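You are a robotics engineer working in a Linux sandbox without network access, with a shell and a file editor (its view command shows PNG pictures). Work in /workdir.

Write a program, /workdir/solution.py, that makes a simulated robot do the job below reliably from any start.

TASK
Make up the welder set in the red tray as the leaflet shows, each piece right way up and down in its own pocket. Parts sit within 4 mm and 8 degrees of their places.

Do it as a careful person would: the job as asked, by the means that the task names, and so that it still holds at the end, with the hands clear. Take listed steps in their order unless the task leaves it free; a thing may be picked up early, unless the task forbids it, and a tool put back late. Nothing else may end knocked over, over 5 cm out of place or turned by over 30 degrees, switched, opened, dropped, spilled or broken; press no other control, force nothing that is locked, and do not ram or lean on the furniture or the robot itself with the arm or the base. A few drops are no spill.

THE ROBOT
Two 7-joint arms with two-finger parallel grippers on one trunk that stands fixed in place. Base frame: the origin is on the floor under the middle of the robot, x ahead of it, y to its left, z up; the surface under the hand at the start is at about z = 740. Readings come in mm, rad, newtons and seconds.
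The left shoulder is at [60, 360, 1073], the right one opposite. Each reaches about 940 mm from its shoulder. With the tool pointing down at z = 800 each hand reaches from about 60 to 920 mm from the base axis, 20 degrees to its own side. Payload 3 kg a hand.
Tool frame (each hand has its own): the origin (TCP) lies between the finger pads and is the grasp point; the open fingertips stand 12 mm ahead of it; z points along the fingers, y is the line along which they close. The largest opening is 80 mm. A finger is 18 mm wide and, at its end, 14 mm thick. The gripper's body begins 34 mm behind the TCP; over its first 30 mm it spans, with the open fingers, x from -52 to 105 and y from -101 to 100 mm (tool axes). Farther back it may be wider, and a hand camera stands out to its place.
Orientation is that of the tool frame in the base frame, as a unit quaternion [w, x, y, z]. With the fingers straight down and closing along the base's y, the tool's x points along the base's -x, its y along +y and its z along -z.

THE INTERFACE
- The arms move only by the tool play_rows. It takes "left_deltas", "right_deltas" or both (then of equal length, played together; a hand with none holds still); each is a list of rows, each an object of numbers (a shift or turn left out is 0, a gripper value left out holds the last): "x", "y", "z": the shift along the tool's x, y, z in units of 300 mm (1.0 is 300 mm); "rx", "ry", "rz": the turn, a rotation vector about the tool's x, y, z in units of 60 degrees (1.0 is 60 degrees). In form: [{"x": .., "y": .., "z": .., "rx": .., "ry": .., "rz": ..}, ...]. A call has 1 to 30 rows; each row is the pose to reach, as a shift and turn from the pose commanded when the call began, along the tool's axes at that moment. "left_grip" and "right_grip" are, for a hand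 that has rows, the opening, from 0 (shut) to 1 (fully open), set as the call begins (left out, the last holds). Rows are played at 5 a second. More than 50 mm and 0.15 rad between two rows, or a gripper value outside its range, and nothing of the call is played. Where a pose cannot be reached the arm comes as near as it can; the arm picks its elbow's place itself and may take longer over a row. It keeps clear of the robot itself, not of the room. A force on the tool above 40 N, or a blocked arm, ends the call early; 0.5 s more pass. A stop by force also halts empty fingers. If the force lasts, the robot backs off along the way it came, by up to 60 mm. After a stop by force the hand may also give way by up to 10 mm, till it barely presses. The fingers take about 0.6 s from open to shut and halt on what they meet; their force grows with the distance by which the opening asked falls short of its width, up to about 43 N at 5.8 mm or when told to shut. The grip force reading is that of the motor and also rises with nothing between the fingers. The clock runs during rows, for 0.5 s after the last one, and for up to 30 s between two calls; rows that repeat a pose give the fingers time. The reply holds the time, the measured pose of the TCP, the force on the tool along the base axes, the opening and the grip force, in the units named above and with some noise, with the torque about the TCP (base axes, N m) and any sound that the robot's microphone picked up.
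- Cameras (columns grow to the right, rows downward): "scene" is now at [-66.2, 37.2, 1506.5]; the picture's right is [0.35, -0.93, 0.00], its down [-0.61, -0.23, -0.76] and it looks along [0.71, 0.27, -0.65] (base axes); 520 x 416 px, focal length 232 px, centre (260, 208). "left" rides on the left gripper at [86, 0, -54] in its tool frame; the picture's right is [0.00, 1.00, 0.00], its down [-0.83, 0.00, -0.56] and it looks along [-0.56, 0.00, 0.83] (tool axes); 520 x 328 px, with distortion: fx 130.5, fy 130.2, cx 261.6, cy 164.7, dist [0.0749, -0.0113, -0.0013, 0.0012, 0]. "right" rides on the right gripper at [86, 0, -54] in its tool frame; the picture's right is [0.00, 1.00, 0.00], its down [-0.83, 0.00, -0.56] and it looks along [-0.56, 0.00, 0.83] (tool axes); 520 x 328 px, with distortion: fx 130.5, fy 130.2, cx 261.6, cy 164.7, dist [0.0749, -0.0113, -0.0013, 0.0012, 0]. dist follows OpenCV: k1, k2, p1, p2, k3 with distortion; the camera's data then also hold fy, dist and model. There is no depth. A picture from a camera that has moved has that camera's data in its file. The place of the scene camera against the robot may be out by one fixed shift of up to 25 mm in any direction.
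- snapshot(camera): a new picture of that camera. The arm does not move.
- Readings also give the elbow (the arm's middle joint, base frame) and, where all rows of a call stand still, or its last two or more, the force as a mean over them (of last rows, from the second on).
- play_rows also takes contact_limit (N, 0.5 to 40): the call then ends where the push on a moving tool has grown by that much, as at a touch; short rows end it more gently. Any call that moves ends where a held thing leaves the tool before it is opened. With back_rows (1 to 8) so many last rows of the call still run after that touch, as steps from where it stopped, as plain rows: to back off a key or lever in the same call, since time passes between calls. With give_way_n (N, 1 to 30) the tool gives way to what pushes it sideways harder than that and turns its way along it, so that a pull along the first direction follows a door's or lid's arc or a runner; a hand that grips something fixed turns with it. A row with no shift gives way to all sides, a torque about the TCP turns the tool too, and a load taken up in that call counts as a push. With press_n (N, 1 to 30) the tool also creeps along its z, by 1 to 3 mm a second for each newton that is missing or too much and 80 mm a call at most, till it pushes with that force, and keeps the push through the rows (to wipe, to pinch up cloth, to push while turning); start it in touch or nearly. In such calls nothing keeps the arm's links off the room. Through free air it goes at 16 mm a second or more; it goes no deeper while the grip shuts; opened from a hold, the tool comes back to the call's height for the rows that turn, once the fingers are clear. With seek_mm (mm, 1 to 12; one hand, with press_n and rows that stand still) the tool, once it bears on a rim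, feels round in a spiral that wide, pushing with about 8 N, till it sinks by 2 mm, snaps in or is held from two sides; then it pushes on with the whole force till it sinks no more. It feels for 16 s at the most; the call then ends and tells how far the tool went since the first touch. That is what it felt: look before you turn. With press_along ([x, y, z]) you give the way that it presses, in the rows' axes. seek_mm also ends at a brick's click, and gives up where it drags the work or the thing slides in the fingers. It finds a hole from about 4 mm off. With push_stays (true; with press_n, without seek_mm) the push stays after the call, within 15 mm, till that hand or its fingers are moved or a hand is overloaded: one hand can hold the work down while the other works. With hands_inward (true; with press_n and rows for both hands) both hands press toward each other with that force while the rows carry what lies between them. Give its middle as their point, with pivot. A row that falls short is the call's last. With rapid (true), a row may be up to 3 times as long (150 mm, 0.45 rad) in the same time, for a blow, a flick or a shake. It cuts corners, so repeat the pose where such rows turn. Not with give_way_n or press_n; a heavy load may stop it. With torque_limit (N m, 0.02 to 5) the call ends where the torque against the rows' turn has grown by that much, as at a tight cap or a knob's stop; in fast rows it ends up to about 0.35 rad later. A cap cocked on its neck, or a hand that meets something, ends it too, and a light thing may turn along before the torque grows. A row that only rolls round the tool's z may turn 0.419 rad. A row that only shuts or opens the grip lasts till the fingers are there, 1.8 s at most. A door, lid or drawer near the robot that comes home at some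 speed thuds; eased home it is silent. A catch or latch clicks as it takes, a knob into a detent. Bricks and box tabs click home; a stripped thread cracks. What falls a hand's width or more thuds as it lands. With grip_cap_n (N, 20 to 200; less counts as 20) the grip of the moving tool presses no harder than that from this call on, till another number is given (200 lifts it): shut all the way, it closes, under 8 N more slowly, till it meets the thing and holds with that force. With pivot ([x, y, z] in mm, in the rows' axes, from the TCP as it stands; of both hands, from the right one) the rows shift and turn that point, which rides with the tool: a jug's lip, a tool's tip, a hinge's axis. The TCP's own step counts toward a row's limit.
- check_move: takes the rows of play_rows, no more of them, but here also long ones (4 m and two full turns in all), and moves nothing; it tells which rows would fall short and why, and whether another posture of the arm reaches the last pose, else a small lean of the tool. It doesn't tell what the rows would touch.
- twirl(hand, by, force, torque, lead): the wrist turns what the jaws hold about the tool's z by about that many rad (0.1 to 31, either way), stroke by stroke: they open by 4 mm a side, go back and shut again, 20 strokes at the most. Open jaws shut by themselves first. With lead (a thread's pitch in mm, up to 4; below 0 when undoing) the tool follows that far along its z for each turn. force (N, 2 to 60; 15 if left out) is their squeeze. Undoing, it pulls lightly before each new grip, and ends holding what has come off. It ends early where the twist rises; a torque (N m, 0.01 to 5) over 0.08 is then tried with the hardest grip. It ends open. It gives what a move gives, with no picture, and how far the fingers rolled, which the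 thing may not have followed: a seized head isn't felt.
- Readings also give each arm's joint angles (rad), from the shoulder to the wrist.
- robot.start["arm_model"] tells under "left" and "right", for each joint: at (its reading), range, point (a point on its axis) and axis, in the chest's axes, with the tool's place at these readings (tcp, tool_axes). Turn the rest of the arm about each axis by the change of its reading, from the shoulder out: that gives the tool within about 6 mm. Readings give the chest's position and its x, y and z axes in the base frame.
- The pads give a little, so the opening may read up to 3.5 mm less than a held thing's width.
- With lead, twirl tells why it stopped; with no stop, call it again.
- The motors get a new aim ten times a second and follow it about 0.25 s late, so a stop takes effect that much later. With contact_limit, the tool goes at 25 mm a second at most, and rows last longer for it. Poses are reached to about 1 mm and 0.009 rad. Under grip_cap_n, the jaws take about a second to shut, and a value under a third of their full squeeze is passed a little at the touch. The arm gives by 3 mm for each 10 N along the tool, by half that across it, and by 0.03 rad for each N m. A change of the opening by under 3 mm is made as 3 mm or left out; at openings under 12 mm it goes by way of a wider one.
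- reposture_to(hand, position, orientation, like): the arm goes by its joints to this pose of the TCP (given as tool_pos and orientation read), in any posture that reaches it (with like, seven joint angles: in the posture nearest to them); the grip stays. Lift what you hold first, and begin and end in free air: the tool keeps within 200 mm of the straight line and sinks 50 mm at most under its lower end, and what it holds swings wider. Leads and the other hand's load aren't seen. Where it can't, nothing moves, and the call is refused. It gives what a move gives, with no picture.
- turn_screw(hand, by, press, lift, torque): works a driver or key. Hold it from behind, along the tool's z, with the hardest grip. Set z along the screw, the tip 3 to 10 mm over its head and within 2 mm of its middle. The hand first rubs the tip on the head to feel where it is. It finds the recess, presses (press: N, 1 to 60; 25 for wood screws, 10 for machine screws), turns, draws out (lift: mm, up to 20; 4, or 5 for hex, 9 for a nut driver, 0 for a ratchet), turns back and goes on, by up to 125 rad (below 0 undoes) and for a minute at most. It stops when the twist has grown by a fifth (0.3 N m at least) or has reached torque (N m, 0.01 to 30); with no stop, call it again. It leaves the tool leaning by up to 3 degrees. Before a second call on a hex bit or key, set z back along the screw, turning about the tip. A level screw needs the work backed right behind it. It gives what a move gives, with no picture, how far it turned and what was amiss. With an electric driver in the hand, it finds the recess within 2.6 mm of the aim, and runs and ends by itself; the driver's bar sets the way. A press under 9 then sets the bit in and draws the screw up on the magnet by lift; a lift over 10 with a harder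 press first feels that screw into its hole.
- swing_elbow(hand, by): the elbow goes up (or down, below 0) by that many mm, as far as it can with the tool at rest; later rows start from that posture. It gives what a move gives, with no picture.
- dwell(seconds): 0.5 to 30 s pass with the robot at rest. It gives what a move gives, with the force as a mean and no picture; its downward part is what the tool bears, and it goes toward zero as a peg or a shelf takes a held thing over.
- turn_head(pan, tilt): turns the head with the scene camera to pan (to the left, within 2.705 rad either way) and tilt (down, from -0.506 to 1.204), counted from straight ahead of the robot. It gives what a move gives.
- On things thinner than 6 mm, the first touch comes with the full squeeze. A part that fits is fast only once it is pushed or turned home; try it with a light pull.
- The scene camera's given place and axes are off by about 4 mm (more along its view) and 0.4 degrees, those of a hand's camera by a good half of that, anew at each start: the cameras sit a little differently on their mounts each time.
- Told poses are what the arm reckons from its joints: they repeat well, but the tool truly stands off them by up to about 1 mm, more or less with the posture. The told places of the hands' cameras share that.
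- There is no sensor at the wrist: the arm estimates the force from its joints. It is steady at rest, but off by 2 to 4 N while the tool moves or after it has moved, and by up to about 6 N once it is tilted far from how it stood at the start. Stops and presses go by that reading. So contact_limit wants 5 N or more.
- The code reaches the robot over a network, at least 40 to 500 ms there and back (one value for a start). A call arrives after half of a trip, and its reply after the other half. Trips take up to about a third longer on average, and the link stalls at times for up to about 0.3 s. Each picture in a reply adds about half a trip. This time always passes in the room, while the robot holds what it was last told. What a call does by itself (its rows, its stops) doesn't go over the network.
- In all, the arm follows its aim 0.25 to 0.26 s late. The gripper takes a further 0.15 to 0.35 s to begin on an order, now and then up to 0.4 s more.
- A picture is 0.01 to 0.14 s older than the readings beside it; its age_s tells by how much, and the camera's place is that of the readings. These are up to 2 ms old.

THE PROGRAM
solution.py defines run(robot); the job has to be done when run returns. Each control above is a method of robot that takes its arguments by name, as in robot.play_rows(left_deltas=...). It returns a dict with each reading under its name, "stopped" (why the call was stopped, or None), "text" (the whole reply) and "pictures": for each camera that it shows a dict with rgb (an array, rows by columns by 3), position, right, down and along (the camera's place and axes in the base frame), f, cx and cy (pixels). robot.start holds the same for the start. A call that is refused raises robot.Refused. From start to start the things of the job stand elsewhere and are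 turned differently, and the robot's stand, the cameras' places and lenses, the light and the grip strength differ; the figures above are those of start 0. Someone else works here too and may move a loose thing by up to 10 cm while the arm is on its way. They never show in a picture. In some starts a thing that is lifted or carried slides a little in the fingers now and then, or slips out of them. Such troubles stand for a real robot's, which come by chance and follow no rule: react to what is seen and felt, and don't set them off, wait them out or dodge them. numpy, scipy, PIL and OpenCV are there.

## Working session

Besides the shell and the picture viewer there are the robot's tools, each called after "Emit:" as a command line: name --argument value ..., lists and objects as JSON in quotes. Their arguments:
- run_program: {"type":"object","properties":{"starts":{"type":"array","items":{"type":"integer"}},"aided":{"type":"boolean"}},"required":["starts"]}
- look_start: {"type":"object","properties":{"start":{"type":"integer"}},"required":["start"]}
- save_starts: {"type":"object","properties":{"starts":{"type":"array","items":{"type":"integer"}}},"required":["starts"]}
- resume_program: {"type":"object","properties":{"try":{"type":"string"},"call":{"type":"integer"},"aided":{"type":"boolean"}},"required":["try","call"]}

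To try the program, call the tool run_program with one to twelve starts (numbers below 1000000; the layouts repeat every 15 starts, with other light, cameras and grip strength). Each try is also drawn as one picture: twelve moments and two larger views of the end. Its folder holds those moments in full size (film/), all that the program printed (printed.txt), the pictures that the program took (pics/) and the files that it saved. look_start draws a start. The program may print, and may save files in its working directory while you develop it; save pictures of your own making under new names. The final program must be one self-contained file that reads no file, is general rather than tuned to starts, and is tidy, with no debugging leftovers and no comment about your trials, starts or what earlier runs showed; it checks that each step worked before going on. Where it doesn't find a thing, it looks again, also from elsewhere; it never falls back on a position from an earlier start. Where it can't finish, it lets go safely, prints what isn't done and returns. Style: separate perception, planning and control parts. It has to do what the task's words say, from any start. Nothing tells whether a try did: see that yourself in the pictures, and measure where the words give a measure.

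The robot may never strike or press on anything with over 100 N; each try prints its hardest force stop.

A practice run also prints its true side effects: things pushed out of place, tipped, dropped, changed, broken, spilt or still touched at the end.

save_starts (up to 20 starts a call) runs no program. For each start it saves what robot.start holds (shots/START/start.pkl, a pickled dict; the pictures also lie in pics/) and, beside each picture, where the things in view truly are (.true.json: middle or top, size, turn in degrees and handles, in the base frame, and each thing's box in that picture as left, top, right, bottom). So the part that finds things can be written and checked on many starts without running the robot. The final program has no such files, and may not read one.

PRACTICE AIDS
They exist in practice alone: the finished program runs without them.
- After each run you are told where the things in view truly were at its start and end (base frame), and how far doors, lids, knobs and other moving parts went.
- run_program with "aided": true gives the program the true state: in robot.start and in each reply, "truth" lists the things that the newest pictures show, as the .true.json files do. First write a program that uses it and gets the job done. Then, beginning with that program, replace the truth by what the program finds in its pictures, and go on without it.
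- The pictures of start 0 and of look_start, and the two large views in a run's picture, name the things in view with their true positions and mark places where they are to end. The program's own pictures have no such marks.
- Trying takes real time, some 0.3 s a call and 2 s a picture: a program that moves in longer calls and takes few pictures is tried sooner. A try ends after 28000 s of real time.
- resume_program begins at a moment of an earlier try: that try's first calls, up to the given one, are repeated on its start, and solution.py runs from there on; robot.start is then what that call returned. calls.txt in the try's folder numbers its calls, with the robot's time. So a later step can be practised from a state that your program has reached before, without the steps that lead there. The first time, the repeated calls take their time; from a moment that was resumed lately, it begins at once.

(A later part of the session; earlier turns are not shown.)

View /workdir/v/m1.png

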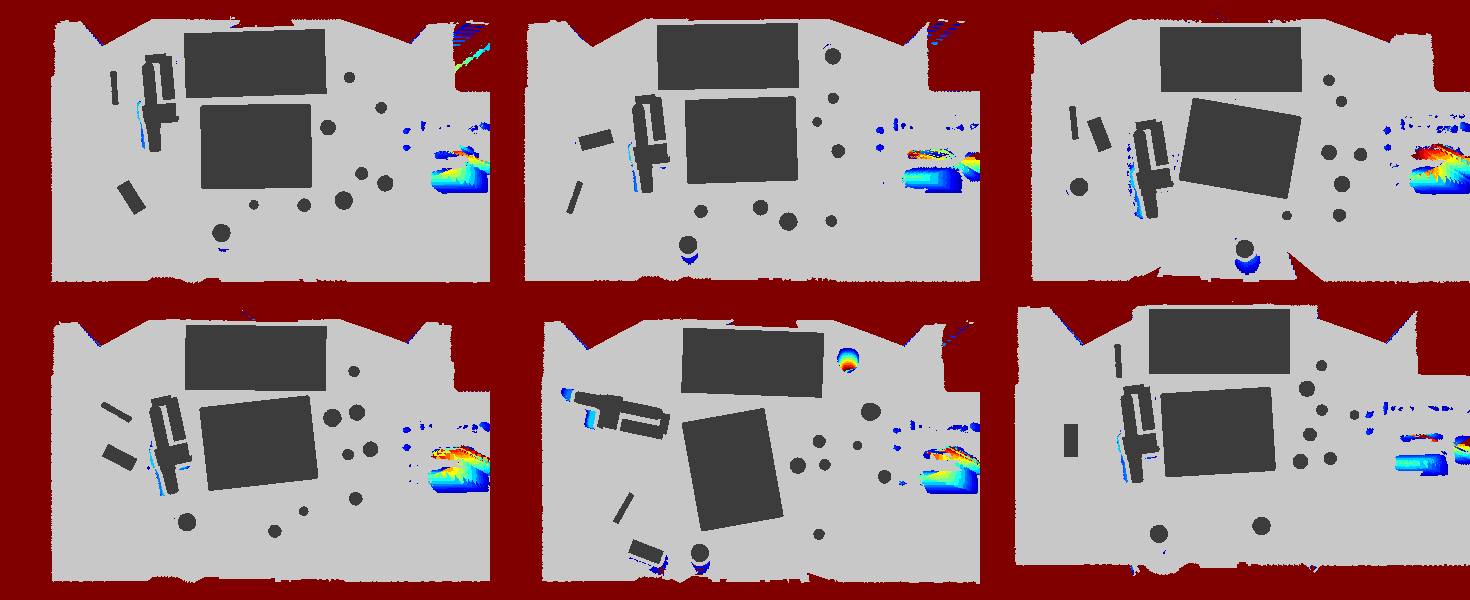

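```bash
cd /workdir; ls; ls src dev runs | head -100; cat src/00_geometry.py src/10_set.py
```

```text
dev
pics
runs
shots
solution.py
src
start0
v
dev:
ba_tray.py
base.py
base2.py
cal.pkl
cam0.py
e1.py
e2.py
e3.py
e4.py
e5.py
e6.py
e7.py
e8.py
lib.py
mk.sh
mont.py
sf1.py
sf2.py
sf3.py
shapefit.py
survey.pkl
t_find.py

runs:
002_start1
003_start0
004_start0
005_start4
006_start1
006_start2
006_start6
007_start0
007_start10
007_start11
007_start12
007_start13
007_start14
007_start3
007_start4
007_start5
007_start7
007_start8
007_start9
008_start13
008_start3
009_start13
010_start13
011_start13

src:
00_geometry.py
10_set.py
20_view.py
25_find.py
"""Makes up the welder set in its moulded tray, in the leaflet's order.

The left arm does the work, guided by its hand camera; the right arm stands aside.
Lengths are in mm, angles in rad, and poses are 4 x 4 matrices in the base frame.

Parts of this file: geometry, the set, perception, planning, control, the job.
"""

from dataclasses import dataclass
from functools import cached_property, lru_cache
from itertools import product

import cv2
import numpy as np
from scipy import ndimage
from scipy.optimize import linear_sum_assignment
from scipy.spatial.transform import Rotation

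# ======================================================================================
# Geometry
# ======================================================================================

DEG = np.pi / 180
TABLE_Z = 740.0


def shift(x=0.0, y=0.0, z=0.0):
    pose = np.eye(4)
    pose[:3, 3] = x, y, z
    return pose


def turn(x=0.0, y=0.0, z=0.0):
    """The turn by a rotation vector."""
    pose = np.eye(4)
    pose[:3, :3] = cv2.Rodrigues(np.array([x, y, z], float))[0]
    return pose


def step(twist):
    """The pose given by three shifts and a rotation vector."""
    return shift(*twist[:3]) @ turn(*twist[3:])


def twist_of(pose):
    return np.r_[pose[:3, 3], Rotation.from_matrix(pose[:3, :3]).as_rotvec()]


def inverse(pose):
    return np.linalg.inv(pose)


def apply(pose, points):
    return np.asarray(points, float) @ pose[:3, :3].T + pose[:3, 3]


def on_table(x, y, yaw=0.0):
    return shift(x, y, TABLE_Z) @ turn(z=yaw)


def yaw_of(pose):
    return np.arctan2(pose[1, 0], pose[0, 0])


def tilt_of(pose):
    return np.arccos(np.clip(pose[2, 2], -1, 1))


def wrap(angle):
    return (angle + np.pi) % (2 * np.pi) - np.pi


def distance(a, b):
    return np.linalg.norm(a[:3, 3] - b[:3, 3])


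def angle_between(a, b):
    return np.linalg.norm(twist_of(inverse(a) @ b)[3:])


def circle(radius, z, x=0.0, y=0.0, corners=32):
    angles = (np.arange(corners) + 0.5) * 2 * np.pi / corners
    return np.c_[x + radius * np.cos(angles), y + radius * np.sin(angles), np.full(corners, z)]


def lathe(*profile):
    """The corners of a convex turned body from its (radius, z) pairs."""
    return np.vstack([circle(radius, z) for radius, z in profile])


def box(xs, ys, zs):
    return np.array(list(product(xs, ys, zs)), float)


# ======================================================================================
# The set: shapes of the tray, the pieces and the leaflet, and what goes where
# ======================================================================================

# Mixes of the white-balanced red, green and blue that rise on leaving a colour.
CONTRAST = {
    "dark": (1.0, 0.0, 0.0),
    "hole": (0.0, 1.0, 0.0),
    "red": (-1.0, 1.0, 0.0),
    "green": (1.0, -1.0, 0.0),
    "blue": (1.0, 0.0, -1.0),
    "yellow": (0.0, -1.0, 1.0),
    "light": (0.0, 0.0, -1.0),
    "paper": (1.5, 0.0, -1.5),
}


@dataclass(eq=False)
class Outline:
    """Convex bodies of one colour whose common silhouette shows as an edge.

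    A mark is flat, faces along `facing` and shows from that side only.
    """
    colour: str
    bodies: list
    facing: tuple = None


@dataclass(eq=False)
class Shape:
    """A rigid thing, its origin under its middle. The first outline is the main one."""
    outlines: list
    others: tuple = ()
    period: float = 2 * np.pi       # the turn after which it looks the same; 0 if it is round

    @property
    def bodies(self):
        solid = [outline for outline in self.outlines if outline.facing is None]
        return [body for outline in solid for body in outline.bodies] + list(self.others)


@dataclass(eq=False)
class Piece:
    name: str
    kind: str
    shape: Shape
    pocket: tuple       # its middle, in the tray's frame
    depth: float        # of the pocket
    width: float        # between the fingers
    top: float          # height of the faces that the fingers hold


UP = (0.0, 0.0, 1.0)
TRAY_TOP = 24.0
DIE_SIZES = {20: (-134, 28), 25: (-80, 30), 32: (-18, 33), 40: (52, 36)}


def socket_die(size):
    x, height = DIE_SIZES[size]
    radius = size / 2 + 6
    cup = lathe((radius - 0.4, 0), (radius, height - 1), (radius - 1, height))
    shape = Shape([Outline("dark", [cup]), Outline("dark", [circle(size / 2 + 1, height)], UP)],
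                  period=0)
    return Piece(f"{size} mm socket die", "die", shape, (x, -27), 12, 2 * radius, height)


def spigot_die(size):
    x, height = DIE_SIZES[size]
    radius, height = size / 2, height + 2
    flange = lathe((radius + 3, 0.3), (radius + 3, 8))
    plug = lathe((radius, 8), (radius - 0.4, height - 1), (radius - 1.2, height))
    shape = Shape([Outline("dark", [flange, plug]), Outline("dark", [circle(6.7, height)], UP)],
                  period=0)
    return Piece(f"{size} mm spigot die", "die", shape, (x, -87), 10, size, height)


def tape_measure():
    case = lathe((24.7, 0), (26, 2), (26, 20), (25.3, 22))
    shape = Shape([Outline("blue", [case]), Outline("light", [circle(10.3, 22)], UP)], period=0)
    return Piece("tape measure", "tape", shape, (-108, 28), 10, 52, 22)


def wax_marker():
    section = circle(8 / np.cos(np.pi / 8), 0, corners=8)

    def length(*profile):
        return np.array([(x * scale, y, z * scale + 8) for x, z, _ in section
                         for y, scale in profile])

    ends = [length((end * 9.3, 1), (end * 47.3, 1), (end * 49, 0.8)) for end in (-1, 1)]
    shape = Shape([Outline("yellow", ends)], (length((-8, 0.9), (8, 0.9)),), np.pi)
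    return Piece("wax marker", "marker", shape, (149, -62), 8, 16, 16)


def welder_stand():
    horns = [np.array([(side * x, end * y, z) for y in (45.5, 48)
                       for x, z in ((5.6, 22), (19.7, 22), (19.6, 38), (14.2, 38))])
             for side, end in product((-1, 1), repeat=2)]
    trough = box((-19.8, 19.8), (-48, 48), (0, 22.4))
    shape = Shape([Outline("dark", [trough] + horns)], period=np.pi)
    return Piece("welder stand", "stand", shape, (112, -62), 14, 40, 22)


def pipe_welder():
    housing = np.array([(x, y, z) for z in (0.3, 42)
                        for x, y in ((-52.6, -45.7), (-5.5, -46.6), (-5.5, 51.9), (-52.6, 49.5))])
    foot = box((-55.7, -46.5), (-51.9, 0.4), (0.3, 42))
    handle = np.array([(x, y + 24.8, z + 21)
                       for radius, x in ((17.3, -6), (17.3, 108), (13.8, 116.4), (7.8, 120.4))
                       for y, z, _ in circle(radius, 0, corners=16)])
    blade = np.array([(x, 24.6 + side * y, z) for z in (12, 30) for side in (-1, 1)
                      for x, y in ((-144.6, 10), (-142.6, 14.6), (-138, 16.5), (-73, 18.4))])
    screws = [circle(3.7, 42, x, y, 12) for x, y in ((-26, 46.1), (-40.2, -39.9), (-11.2, -40.8))]
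    bores = [circle(4, 30, x, 24.6, 12) for x in (-128.8, -102.9)]
    dial = circle(11.6, 43.1, -25.7, -3.6)
    knob = box((-29.5, -22), (-14, 7), (43, 56))
    collar = box((-73, -52), (3, 46), (3, 39))
    grille = box((-61, -55), (-50, 0), (0, 39))
    cord = box((8, 135), (-47, -12), (0, 34))
    lead = box((121, 144.5), (-30, 29), (10, 26))
    shape = Shape([Outline("green", [housing, foot, handle]), Outline("light", [blade]),
                   Outline("hole", screws + bores + [dial], UP)],
                  (knob, collar, grille, cord, lead))
    return Piece("pipe welder", "welder", shape, (0.7, 59.1), 16, 50, 42)


PIECES = ([socket_die(size) for size in DIE_SIZES] + [spigot_die(size) for size in DIE_SIZES]
          + [tape_measure(), wax_marker(), welder_stand(), pipe_welder()])


def moulded_tray():
    slab = np.vstack([circle(6, z, x, y, 12)
                      for x, y, z in product((-159, 159), (-119, 119), (0, TRAY_TOP))])
    wells = [circle(np.hypot(*piece.shape.bodies[0].T[:2]).max() + 0.8, TRAY_TOP, *piece.pocket)
             for piece in PIECES if piece.kind in ("die", "tape")]
    slots = [box(xs, ys, (TRAY_TOP,)) for xs, ys in (
        ((91.2, 132.8), (-110.7, -13.3)), ((139.9, 158.1), (-111.9, -12.1)),
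        ((-145.0, -60.0), (64.4, 103.6)), ((-74.5, -2.9), (57.7, 112.0)),
        ((-66.5, -2.9), (6.2, 70.0)), ((-10.0, 146.4), (10.6, 103.2)))]
    return Shape([Outline("red", [slab]), Outline("dark", wells + slots, UP)])


TRAY = moulded_tray()
LEAFLET = Shape([Outline("paper", [np.array([(x, y, z) for x in (-210, 210)
                                             for y, z in ((-96, 0), (57, 265), (96, 0))])])])


def seat(piece, tray):
    """The pose of a piece that is down in its pocket."""
    return tray @ shift(*piece.pocket, TRAY_TOP - piece.depth)
```

```bash
cd /workdir; cat src/20_view.py src/25_find.py
```

```text
# ======================================================================================
# Perception, 1: pictures, and fitting a shape's edges to them
# ======================================================================================

COLOURS = ("paper", "table", "red", "green", "blue", "yellow", "dark")


class Camera:
    """What is learnt about the hand camera while the program runs."""

    def __init__(self):
        self.correction = np.eye(4)     # from its told pose to its true one
        self.slack = 6.0                # how far that may still be out
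        self.table_colour = np.ones(3)


@lru_cache(maxsize=2)
def pixel_rays(rows, columns, focal, centre, distortion):
    """The direction in the camera's axes along which each pixel looks."""
    pixels = np.mgrid[:columns, :rows].T.reshape(-1, 1, 2).astype(float)
    matrix = np.array([(focal[0], 0, centre[0]), (0, focal[1], centre[1]), (0, 0, 1)])
    flat = cv2.undistortPoints(pixels, matrix, np.array(distortion)).reshape(rows, columns, 2)
    return np.dstack([flat, np.ones((rows, columns))]).astype(np.float32)


class View:
    """One picture of the hand camera, with the pose and opening of the hand."""

    def __init__(self, picture, camera, tool, opening):
        self.camera, self.tool, self.opening = camera, tool, opening
        self.rgb = cv2.GaussianBlur(np.asarray(picture["rgb"], np.float32), (0, 0), 0.6)
        self.focal = (picture["f"], picture.get("fy", picture["f"]))
        self.centre = (picture["cx"] - 0.5, picture["cy"] - 0.5)
        self.distortion = tuple(picture.get("dist", np.zeros(5)))
        self.told = shift(*picture["position"])
        axes = np.array([picture[axis] for axis in ("right", "down", "along")], float).T
        self.told[:3, :3] = Rotation.from_matrix(axes).as_matrix()

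    @property
    def pose(self):
        return self.told @ self.camera.correction

    @cached_property
    def clear(self):
        """The pixels that are off the picture's border and do not show the gripper."""
        mount = inverse(self.tool) @ self.pose
        rays = pixel_rays(*self.rgb.shape[:2], self.focal, self.centre, self.distortion)
        rays = rays @ mount[:3, :3].T
        slopes = rays[..., 1:] / np.minimum(rays[..., :1], -1e-3)
        margin = 1.5 + self.camera.slack
        hidden = np.zeros(rays.shape[:2], bool)
        for x in (9.0, 3.0, -3.0, -9.0):
            y, z = np.moveaxis(mount[1:3, 3] + slopes * (x - mount[0, 3]), -1, 0)
            outward = abs(y) - self.opening / 2
            thickness = 14 + 12 * np.clip((-z - 4) / 17, 0, 1)
            hidden |= (z < 11 + margin) & (outward > -margin) & (outward < thickness + margin)
            hidden |= z < -32 + margin
        return np.pad(~hidden[4:-4, 4:-4], 4)

    @cached_property
    def labels(self):
        """For each pixel the number of its colour in COLOURS, or -1 where it is not clear."""
        red, green, blue = np.moveaxis((self.rgb + 2) / self.camera.table_colour, -1, 0)
        tests = {
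            "red": red > 1.6 * green,
            "green": (green > 1.8 * red) & (green > 1.2 * blue),
            "blue": (blue > 2.4 * red) & (blue > 0.5),
            "yellow": (green > 1.7 * blue) & (green > 0.5),
            "dark": (green < 0.33) | ((green < 0.85) & (blue > 1.17 * red)),
            "table": (abs(np.log(blue / red) - 0.02) < 0.24) & (abs(np.log(green / red)) < 0.16),
        }
        labels = np.select(list(tests.values()), [COLOURS.index(name) for name in tests], 0)
        return np.where(self.clear, labels, -1).astype(np.int8)

    @cached_property
    def bare(self):
        """The pixels that surely show the table."""
        return ndimage.binary_erosion(self.labels == COLOURS.index("table"), np.ones((3, 3)))

    def project(self, points):
        """Pixels of points; those far outside the lens's field land outside the picture."""
        local = apply(inverse(self.pose), points)
        x, y = (local[:, :2] / np.maximum(local[:, 2:], 1e-3)).T
        k1, k2, p1, p2, k3 = self.distortion
        r2 = np.minimum(x * x + y * y, 5.0)
        gain = 1 + r2 * (k1 + r2 * (k2 + r2 * k3))
        bent = np.c_[x * gain + 2 * p1 * x * y + p2 * (r2 + 2 * x * x),
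                     y * gain + 2 * p2 * x * y + p1 * (r2 + 2 * y * y)]
        return np.where(r2[:, None] < 5.0, bent * self.focal + self.centre, -1e3)

    def read(self, image, points):
        """An image's values at the pixels nearest to points."""
        last = np.array(image.shape[1::-1]) - 1
        columns, rows = np.clip(self.project(points) + 0.5, 0, last).astype(int).T
        return image[rows, columns]

    def colours(self, pixels):
        """White-balanced colours at pixels; the table is about (1, 1, 1)."""
        rows, columns = pixels[..., 1], pixels[..., 0]
        planes = [ndimage.map_coordinates(self.rgb[..., k], [rows, columns], order=1,
                                          mode="nearest") for k in range(3)]
        return np.stack(planes, -1) / self.camera.table_colour

    def sees(self, points, covers=()):
        """Which points are in the picture, clear of the gripper and of the given bodies."""
        seen = self.read(self.clear, points)
        for body in covers:
            if seen.any() and bounds_meet(self, points, body):
                seen[seen] = ~self.overlaps(points[seen], body, 1.5)
        return seen

    def flatten(self, points):
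        """Central projection onto a level plane, where silhouettes are easy to find."""
        rays = points - self.pose[:3, 3]
        drop = np.maximum(-rays[:, 2:], 5.0)
        return rays[:, :2] / drop, drop[:, 0]

    def silhouette(self, body):
        """Indices of a convex body's corners along its silhouette, anticlockwise from above."""
        return cv2.convexHull(self.flatten(body)[0].astype(np.float32), returnPoints=False)[:, 0]

    def overlaps(self, points, body, margin):
        """Which points lie within the margin of a convex body's silhouette."""
        corners = self.flatten(body)[0][self.silhouette(body)]
        sides = np.roll(corners, -1, axis=0) - corners
        normals = sides[:, ::-1] * (1, -1) / (np.linalg.norm(sides, axis=1)[:, None] + 1e-12)
        flat, drop = self.flatten(points)
        beyond = flat @ normals.T - np.sum(corners * normals, axis=1)
        return beyond.max(axis=1, initial=-np.inf) * drop < margin


@dataclass
class Edges:
    """Edge measurements along a shape's outline."""
    points: np.ndarray      # on the shape
    slopes: np.ndarray      # pixels that the edge moves outward for each mm a point moves
    misses: np.ndarray      # pixels that the picture's edge lies further out
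    found: np.ndarray       # whether the picture has an edge there at all


def outline_points(view, outline, pose):
    """Points along an outline's silhouette, and the direction it runs in at each."""
    bodies = [apply(pose, body) for body in outline.bodies]
    eye = view.pose[:3, 3]
    points, tangents = [], []
    for body in bodies:
        corners = body[view.silhouette(body)]
        sides = np.roll(corners, -1, axis=0) - corners
        marks = np.r_[0, np.cumsum(np.linalg.norm(np.cross(sides, eye - corners), axis=1)
                                   / np.sum((eye - corners) ** 2, axis=1))] * view.focal[0]
        count = int(np.clip(marks[-1] / 2.0, 10, 250))
        places = (np.arange(count) + 0.5) * marks[-1] / count
        side = np.searchsorted(marks, places) - 1
        share = (places - marks[side]) / (marks[side + 1] - marks[side])
        along = corners[side] + sides[side] * share[:, None]
        keep = np.ones(count, bool)
        for other in bodies:
            if other is not body and bounds_meet(view, body, other):
                keep &= ~view.overlaps(along, other, 0.5)
        if outline.facing is not None:
            sight = eye - along
            keep &= sight @ (pose[:3, :3] @ outline.facing) > 0.3 * np.linalg.norm(sight, axis=1)
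        points.append(along[keep])
        tangents.append(sides[side][keep])
    tangents = np.vstack(tangents)
    return np.vstack(points), tangents / np.linalg.norm(tangents, axis=1)[:, None]


def bounds_meet(view, a, b):
    a, b = view.flatten(a)[0], view.flatten(b)[0]
    return np.all(a.min(axis=0) <= b.max(axis=0)) and np.all(b.min(axis=0) <= a.max(axis=0))


def measure_edges(view, shape, pose, reach, covers=(), floor=-np.inf):
    """Looks for each outline of a shape within `reach` pixels of where the pose puts it."""
    places = np.arange(-reach - 0.5, reach + 0.51, 0.5)
    offsets = places[1:-1]
    parts = []
    for outline in shape.outlines:
        points, tangents = outline_points(view, outline, pose)
        seen = view.sees(points, covers) & (points[:, 2] > floor)
        for body in shape.others:
            seen[seen] = ~view.overlaps(points[seen], apply(pose, body), 0.0)
        points, tangents = points[seen], tangents[seen]
        pixels = view.project(points)
        jacobian = np.stack([view.project(points + 0.01 * axis) - pixels
                             for axis in np.eye(3)], axis=2) / 0.01
        along = np.einsum("nij,nj->ni", jacobian, tangents)
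        normals = along[:, ::-1] * (-1, 1) / (np.linalg.norm(along, axis=1)[:, None] + 1e-12)
        profiles = view.colours(pixels[:, None] + normals[:, None] * places[:, None])
        profiles = profiles @ CONTRAST[outline.colour]
        rise = profiles[:, 2:] - profiles[:, :-2]
        peaks = (rise[:, 1:-1] >= rise[:, :-2]) & (rise[:, 1:-1] > rise[:, 2:])
        merit = peaks * rise[:, 1:-1] * np.exp(-0.5 * (offsets[1:-1] / reach) ** 2)
        best = merit.argmax(axis=1) + 1
        before, peak, after = (rise[np.arange(len(best)), best + k] for k in (-1, 0, 1))
        fine = np.clip(0.25 * (after - before) / np.maximum(2 * peak - before - after, 1e-6),
                       -0.25, 0.25)
        parts.append((points, np.einsum("ni,nij->nj", normals, jacobian), offsets[best] + fine,
                      merit.max(axis=1) > 0.035))
    return Edges(*(np.concatenate(column) for column in zip(*parts)))


def edge_equations(edges, frame):
    """How each edge moves when its point moves by a twist in the axes of a frame."""
    levers = edges.points - frame[:3, 3]
    return np.c_[edges.slopes @ frame[:3, :3], np.cross(levers, edges.slopes) @ frame[:3, :3]]


def solve_robustly(equations, misses, spread, offset, scale):
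    """The step that best closes the misses, with outliers played down and a prior."""
    change = np.zeros(len(spread))
    prior = 1 / np.maximum(spread, 1e-7) ** 2
    for _ in range(5):
        weights = 1 / (1 + ((misses - equations @ change) / scale) ** 2)
        weighted = equations.T * weights
        change = np.linalg.solve(weighted @ equations + np.diag(prior),
                                 weighted @ misses - prior * offset)
    return change


@dataclass
class Fit:
    pose: np.ndarray
    score: float        # the share of the outline in view that has an edge right on it
    count: int          # of outline points in view


LYING_FLAT = np.array([30, 30, 0, 0, 0, 0.5])


def fit_shape(shape, views, pose, spread=LYING_FLAT, reach=6.0, frame=None, covers=(),
              floor=-np.inf):
    """Moves a shape, by twists in the axes of `frame`, until its edges meet the pictures'.

    `spread` tells how far each of the six may go; the frame is level and at the shape
    unless given.
    """
    frame = shift(*pose[:3, 3]) if frame is None else frame
    twist, fitted = np.zeros(6), pose
    for span in np.geomspace(reach, 2.0, 3).round().tolist() + [2.0, 2.0]:
        edges = [measure_edges(view, shape, fitted, span, covers, floor) for view in views]
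        moved = shift(*frame[:3, :3] @ twist[:3]) @ frame
        equations = np.vstack([edge_equations(e, moved)[e.found] for e in edges])
        misses = np.concatenate([e.misses[e.found] for e in edges])
        change = solve_robustly(equations, misses, spread, twist, span / 5)
        twist += change
        fitted = frame @ step(twist) @ inverse(frame) @ pose
    count = sum(len(e.found) for e in edges)
    score = np.sum(np.exp(-0.5 * ((misses - equations @ change) / 0.6) ** 2)) / max(count, 1)
    return Fit(fitted, score, count)


def calibrate(camera, views, tray, covers=()):
    """Finds the camera's true place on the hand from views of the tray; gives the tray's pose."""
    spread = np.array([5, 5, 5, 0.01, 0.01, 0.01, 30, 30, 1.0, 0, 0, 0.5])
    for span in (5.0, 3.0, 2.0, 2.0):
        edges = [measure_edges(view, TRAY, tray, span, covers) for view in views]
        equations = np.vstack([np.c_[-edge_equations(e, view.pose), edge_equations(e, tray)][e.found]
                               for e, view in zip(edges, views)])
        misses = np.concatenate([e.misses[e.found] for e in edges])
        offset = np.r_[twist_of(camera.correction), 0, 0, tray[2, 3] - TABLE_Z, 0, 0, 0]
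        change = solve_robustly(equations, misses, spread, offset, span / 5)
        camera.correction = camera.correction @ step(change[:6])
        tray = tray @ step(change[6:])
    camera.slack = 1.0
    return tray


# ======================================================================================
# Perception, 2: finding things, and mapping what else stands on the table
# ======================================================================================

CELL = 3.0
GRID_ORIGIN = np.array([150.0, -330.0])
GRID_SHAPE = (300, 490)
GRID = GRID_ORIGIN + CELL * np.stack(np.indices(GRID_SHAPE), -1)
TALLEST = 280.0


def cells_of(points):
    """Indices into the table's grid."""
    cells = np.clip((points[:, :2] - GRID_ORIGIN) / CELL + 0.5, 0, np.array(GRID_SHAPE) - 1)
    return tuple(cells.astype(int).T)


def footprint(bodies, origin=GRID_ORIGIN, size=GRID_SHAPE):
    """The cells under convex bodies."""
    mask = np.zeros(size, np.uint8)
    for body in bodies:
        corners = ((body[:, :2] - origin) / CELL * 16)[:, ::-1].round().astype(np.int32)
        cv2.fillConvexPoly(mask, cv2.convexHull(corners), 1, shift=4)
    return mask > 0


def widen(mask, by):
    return cv2.distanceTransform(np.uint8(~mask), cv2.DIST_L2, 5) * CELL <= by


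def table_colour(views):
    """The commonest colour in front of the arm."""
    points = np.array([(x, y, TABLE_Z) for x in range(300, 760, 10) for y in range(0, 900, 10)])
    return np.median(np.vstack([view.read(view.rgb, points[view.sees(points)])
                                for view in views]), axis=0)


def evidence(views, colour, z):
    """For each cell, how well the views agree (up to 1) that there is this colour at height z.

    It is negative where they see through to the table or the tray.
    """
    points = np.c_[GRID.reshape(-1, 2), np.full(GRID[..., 0].size, z)]
    labels = np.array([view.read(view.labels, points) for view in views])
    wanted = labels == COLOURS.index(colour)
    through = labels == COLOURS.index("table")
    if colour not in ("red", "paper"):
        through |= labels == COLOURS.index("red")
    votes = (wanted.sum(0) - 2.0 * through.sum(0)) / np.maximum((labels >= 0).sum(0), 1)
    return np.clip(votes, -1, 1).reshape(GRID_SHAPE).astype(np.float32)


def candidates(shape, votes, rest, count):
    """The poses at which a shape's footprint best matches the evidence, best first.

    `rest` gives the shape's height and the way up that it lies.
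    """
    bodies = [apply(rest, body) for body in shape.outlines[0].bodies]
    radius = np.hypot(*np.vstack(bodies).T[:2]).max()
    half = int(radius / CELL) + 5
    period = shape.period if tilt_of(rest) % np.pi < 0.1 else 2 * np.pi
    yaws = np.linspace(0, period, int(period * radius / 9) + 1, endpoint=False)
    peaks = []
    for yaw in yaws:
        inside = footprint([apply(turn(z=yaw), body) for body in bodies], -half * CELL,
                           (2 * half + 1,) * 2)
        ring = widen(inside, 10) & ~inside
        match = cv2.filter2D(votes, -1, np.float32(inside / inside.sum() - ring / ring.sum()))
        tops = np.argwhere((match == cv2.dilate(match, np.ones((7, 7)))) & (match > 0.55))
        peaks += [(match[i, j], shift(*GRID[i, j]) @ turn(z=yaw) @ rest) for i, j in tops]
    poses = []
    for _, pose in sorted(peaks, key=lambda peak: -peak[0]):
        if all(distance(pose, other) > radius / 2 or angle_between(pose, other) > 0.7
               for other in poses):
            poses.append(pose)
            if len(poses) == count:
                break
    return poses


def nearest_views(views, pose, count=4):
    point = pose[None, :3, 3]
    showing = [view for view in views if view.sees(point)[0]] or views
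    return sorted(showing, key=lambda view: distance(view.pose, pose))[:count]


def map_clutter(views, known):
    """Heights above the table up to which no view sees through, away from the known bodies."""
    heights = np.zeros(GRID_SHAPE, np.float32)
    solid = ~widen(footprint(known), 12)
    for height in np.r_[3:40:6, 40:TALLEST:12]:
        points = np.c_[GRID[solid], np.full(solid.sum(), TABLE_Z + height)]
        through = np.zeros(len(points), bool)
        for view in views:
            through |= view.read(view.bare, points)
        solid[solid] = ~through
        heights[solid] = height + 6 + 6 * (height >= 40)
    return heights
```

```bash
cd /workdir; cat dev/lib.py dev/base2.py dev/t_find.py dev/mk.sh
```

```text
import glob,pickle,re,sys,time
exec(''.join(open(f).read() for f in sorted(glob.glob('/workdir/src/*.py'))),globals())
np.set_printoptions(precision=2,suppress=True,linewidth=200)
MOUNT=shift(86.2,0,-54.1); MOUNT[:3,:3]=np.array([[0,1,0],[-.8265,0,-.5629],[-.5629,0,.8265]]).T
def mkview(p,cam,opening=80):
    v=View(p,cam,np.eye(4),opening); v.tool=v.told@inverse(MOUNT); v.raw=p['rgb']; return v
WORD={20:'twenty',25:'twenty-five',32:'thirty-two',40:'forty'}
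def truename(p):
    if p.kind=='die':
        n,_,k,_=p.name.split(); return f'{WORD[int(n)]} millimetre {k} die'
    return {'tape':'round tape measure','marker':'wax marker','stand':'welder stand','welder':'tested pipe welder'}[p.kind]
def truepose(T,name):
    t=[t for t in T if t['name']==name]
    return on_table(*t[0]['centre'][:2],t[0]['yaw']*DEG) if t else None
def draw(v,items,sc=3,covers=(),gamma=1.0,crop=None):
    im=cv2.resize((255*(v.raw[...,::-1]/255.)**gamma).astype(np.uint8),None,fx=sc,fy=sc,interpolation=cv2.INTER_CUBIC)
    for sh,po in items:
        e=measure_edges(v,sh,po,2.0,covers)
        for q,m,f in zip(v.project(e.points),e.misses,e.found):
            cv2.circle(im,tuple(int(round(a*8)) for a in (q+.5)*sc-.5),8,(255,255,0) if f and abs(m)<.7 else (0,255,255) if f else (255,0,255),-1,cv2.LINE_AA,3)
    if crop is not None:
        c=v.project(np.array([crop[0]],float))[0]; im=cv2.getRectSubPix(im,(crop[1]*sc,crop[2]*sc),tuple(map(float,c*sc)))
    return im[::-1,::-1].copy()
def sheet(ims,nc,path='/workdir/v/m1.png'):
    ims=list(ims)
    while len(ims)%nc: ims.append(ims[0]*0)
    cv2.imwrite(path,np.vstack([np.hstack(ims[i:i+nc]) for i in range(0,len(ims),nc)]))
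def loadrun(path):
    D=pickle.load(open(f'/workdir/runs/{path}/log.pkl','rb')); cam=Camera(); cam.correction=D['corr']; cam.table_colour=D['table']; cam.slack=1.0
    V=[]
    for l in D['log']:
        v=View(l['pic'],cam,l['tool'],l['opening']); v.raw=l['pic']['rgb']; v.tag=l['tag']; v.truth=l.get('truth'); V.append(v)
    return V,list(D['truth'].values()),cam
def ortho(v,pose,z,xs,ys,sc=4,mask=True,gamma=.7):
    X,Y=np.meshgrid(np.arange(xs[0],xs[1],1/sc)+.5/sc,np.arange(ys[1],ys[0],-1/sc)-.5/sc)
    P=apply(pose,np.c_[X.ravel(),Y.ravel(),np.full(X.size,z)])
    px=v.project(P).astype(np.float32).reshape(*X.shape,2)
    im=cv2.remap((255*(v.raw[...,::-1]/255.)**gamma).astype(np.uint8),px[...,0],px[...,1],cv2.INTER_CUBIC)
    if mask: im[~v.sees(P).reshape(X.shape)]=0
    return im
def gridon(im,xs,ys,sc,st=10):
    im=im.copy()
    for x in range(int(np.ceil(xs[0]/st))*st,int(xs[1]),st):
        u=int((x-xs[0])*sc); im[:,u]=im[:,u]*.7+60; 
        if x%(2*st)==0: cv2.putText(im,str(x),(u+1,12),0,.4,(0,255,255),1)
    for y in range(int(np.ceil(ys[0]/st))*st+st*(ys[0]%st==0),int(ys[1]),st):
        u=int((ys[1]-y)*sc); im[u]=im[u]*.7+60
        if y%(2*st)==0: cv2.putText(im,str(y),(1,u-1),0,.4,(0,255,255),1)
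    return im
SURVEY=None
def loadsurvey(s):
    global SURVEY
    SURVEY=SURVEY or pickle.load(open('/workdir/dev/survey.pkl','rb'))
    log,T=SURVEY[s]; cam=Camera(); V=[mkview(l[2],cam) for l in log[1:7]]
    cam.table_colour=table_colour(V); return V,T,cam
PAL=np.array([(255,255,255),(110,140,160),(0,0,220),(0,200,0),(255,60,0),(0,230,230),(30,30,30),(120,0,120)],np.uint8)
import pickle
np.set_printoptions(precision=2,suppress=True,linewidth=200)
DOWN=np.diag([-1.,1,-1,1])
def hand(p,h,l=0.0): return shift(*p)@turn(z=h*DEG)@turn(y=l*DEG)@DOWN
WORD={20:'twenty',25:'twenty-five',32:'thirty-two',40:'forty'}
def truename(p):
    if p.kind=='die':
        n,_,k,_=p.name.split(); return f'{WORD[int(n)]} millimetre {k} die'
    return {'tape':'round tape measure','marker':'wax marker','stand':'welder stand','welder':'tested pipe welder'}[p.kind]
class Bot:
    def __init__(s,robot):
        s.r=robot; s.last=robot.start; s.log=[]; s.cam=Camera(); s.truth={}; s.note(robot.start)
    def note(s,r):
        for t in r.get('truth',[]):
            if t['name']!='leaflet' or t['centre'][1]>100: s.truth[t['name']]=t
    def true(s,name):
        t=s.truth[name]; return on_table(*t['centre'][:2],t['yaw']*DEG)
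    def pose(s,h='left'):
        q=s.last[h+'_orientation']; P=shift(*s.last[h+'_tool_pos']); P[:3,:3]=Rotation.from_quat([q[1],q[2],q[3],q[0]]).as_matrix(); return P
    def rows(s,tws,h='left',grip=None,**kw):
        a={h+'_deltas':[dict(zip(['x','y','z','rx','ry','rz'],map(float,np.r_[t[:3]/300,t[3:]/(np.pi/3)]))) for t in tws]}
        if grip is not None: a[h+'_grip']=grip/80
        s.last=s.r.play_rows(**a,**kw)
        if s.last['stopped']: print('   STOP',s.last['stopped'])
        return s.last
    def move(s,P,h='left',grip=None,step_=45,astep=0.14,quiet=False,**kw):
        while True:
            t=twist_of(inverse(s.pose(h))@P)
            n=max(1,int(np.ceil(max(np.linalg.norm(t[:3])/step_,np.linalg.norm(t[3:])/astep))))
            s.rows([t*k/n for k in range(1,min(n,30)+1)],h,grip,**kw)
            if n<=30 or s.last['stopped']: break
        Q=s.pose(h); e=twist_of(inverse(P)@Q)
        if not quiet: print(f'{s.last["clock"]:.1f} to',P[:3,3],'err',Q[:3,3]-P[:3,3],e[3:]/DEG,'F',s.last[h+'_contact_force'],s.last[h+'_opening'])
    def grip(s,o,**kw):
        s.rows([np.zeros(6)],grip=o,**kw); print(f'{s.last["clock"]:.1f} grip',o,s.last['left_opening'],s.last['left_finger_force'],s.last['left_contact_force'],s.last['left_moment'])
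    def snap(s,tag=''):
        r=s.r.snapshot(camera='left'); s.note(r); p=r['pictures']['left']
        s.log.append(dict(tag=tag,pic=p,tool=s.pose(),opening=s.last['left_opening'],truth=r.get('truth')))
        return View(p,s.cam,s.pose(),s.last['left_opening'])
    def save(s): pickle.dump(dict(log=s.log,corr=s.cam.correction,table=s.cam.table_colour,truth=s.truth),open('log.pkl','wb'))
    def look(s,c,h,l,tag):
        P=hand([0,0,0],h,l); P[:3,3]=np.array(c)-P[:3,:3]@[86,0,-54]; s.move(P,quiet=True); return s.snap(tag)
    def survey(s):
        s.move(hand([350,-450,1100],0),'right',quiet=True)
        V=[s.look([420,740,1050],40,18,'sv'),s.look([440,380,1050],0,10,'sv'),s.look([420,60,1050],-40,18,'sv')]
        s.move(hand([560,120,1060],-110),quiet=True)
        V+=[s.look([760,60,1100],-200,15,'sv'),s.look([720,400,1100],-180,10,'sv'),s.look([720,760,1100],-150,15,'sv')]
        g=np.array([(x,y,740.) for x in range(300,850,10) for y in range(0,900,10)])
        s.cam.table_colour=np.median(np.vstack([v.colours(v.project(g[v.sees(g)])) for v in V]),axis=0)
        tray=fit_shape(TRAY,V,s.true('moulded set tray')).pose
        c=tray[:3,3]
        s.move(hand([c[0]-30,c[1],1060],-180),quiet=True)
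        for h in (-180,-90,0):
            V.append(s.look([c[0]-20,c[1],900],h,0,'tray'))
        s.tray=calibrate(s.cam,V,tray); s.tray=calibrate(s.cam,V,s.tray)
        print('corr',twist_of(s.cam.correction)*[1,1,1,57.3,57.3,57.3],'tray',s.tray[:3,3],yaw_of(s.tray)/DEG)
        s.V=V
exec(open('/workdir/dev/lib.py').read())
ims=[]
for s in map(int,sys.argv[1:]):
    V,T,cam=loadsurvey(s); t0=time.time(); rest=shift(z=740)
    def best(shape,col,z,n,covers=()):
        C=candidates(shape,evidence(V,col,740+z),rest,n); F=[fit_shape(shape,nearest_views(V,c,6 if shape in(TRAY,LEAFLET) else 4),c,covers=covers) for c in C]; F.sort(key=lambda f:-f.score); return F
    def rep(n,F,tp,per=2*np.pi):
        print('  ',n,[round(f.score,2) for f in F],(F[0].pose[:2,3]-tp[:2,3],round(wrap((yaw_of(F[0].pose)-yaw_of(tp))*2*np.pi/per)*per/2/np.pi/DEG,1)) if F else None,round(time.time()-t0,1))
    print(s)
    F=best(TRAY,'red',20,3); rep('tray',F,truepose(T,'moulded set tray')); tray=calibrate(cam,V,F[0].pose); rest=shift(z=tray[2,3])
    for v in V:
        for k in ('clear','labels','bare'): v.__dict__.pop(k,None)
    F=best(LEAFLET,'paper',12,6); rep('leaf',F,truepose([t for t in T if t['centre'][1]>100],'leaflet')); known=[apply(F[0].pose,b) for b in LEAFLET.bodies]; cov=list(known)
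    known+=[apply(tray,b) for b in TRAY.bodies]
    for p in PIECES[8:]:
        F=best(p.shape,p.shape.outlines[0].colour,p.top/2,3,cov); rep(p.name,F,truepose(T,truename(p)),p.shape.period or 1e-9)
        if F: known+=[apply(F[0].pose,b) for b in p.shape.bodies]
    E=evidence(V,'dark',755); spots=[]
    for p in PIECES[:8]:
        for c in candidates(p.shape,E,rest,12):
            if all(distance(c,o)>15 for o in spots): spots.append(c)
    FF=[[fit_shape(p.shape,nearest_views(V,c),c,covers=cov,reach=4) for c in spots] for p in PIECES[:8]]
    Sc=np.array([[f.score for f in r] for r in FF]); ri,ci=linear_sum_assignment(-Sc)
    print('   dies',len(spots),round(time.time()-t0,1))
    for i,j in zip(ri,ci):
        print('      ',PIECES[i].name,round(distance(FF[i][j].pose,truepose(T,truename(PIECES[i]))),1),Sc[i,j].round(2),'other type',np.delete(Sc[:,j],i).max().round(2),'unused spot',np.delete(Sc[i],ci).max(initial=0).round(2))
        known+=[apply(FF[i][j].pose,b) for b in PIECES[i].shape.bodies]
    H=map_clutter(V,known); print('   clutter',round(time.time()-t0,1))
    im=cv2.applyColorMap(np.uint8(np.clip(H*1.6,0,255)),cv2.COLORMAP_JET); im[H==0]=200; im[footprint(known)]=(60,60,60); ims.append(im[::-1,::-1])
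sheet(ims,3)
#!/bin/bash
# dev/mk.sh files... : solution.py = src up to perception + given dev files
cd /workdir; cat src/00*.py src/10*.py src/20*.py "$@" > solution.py
```

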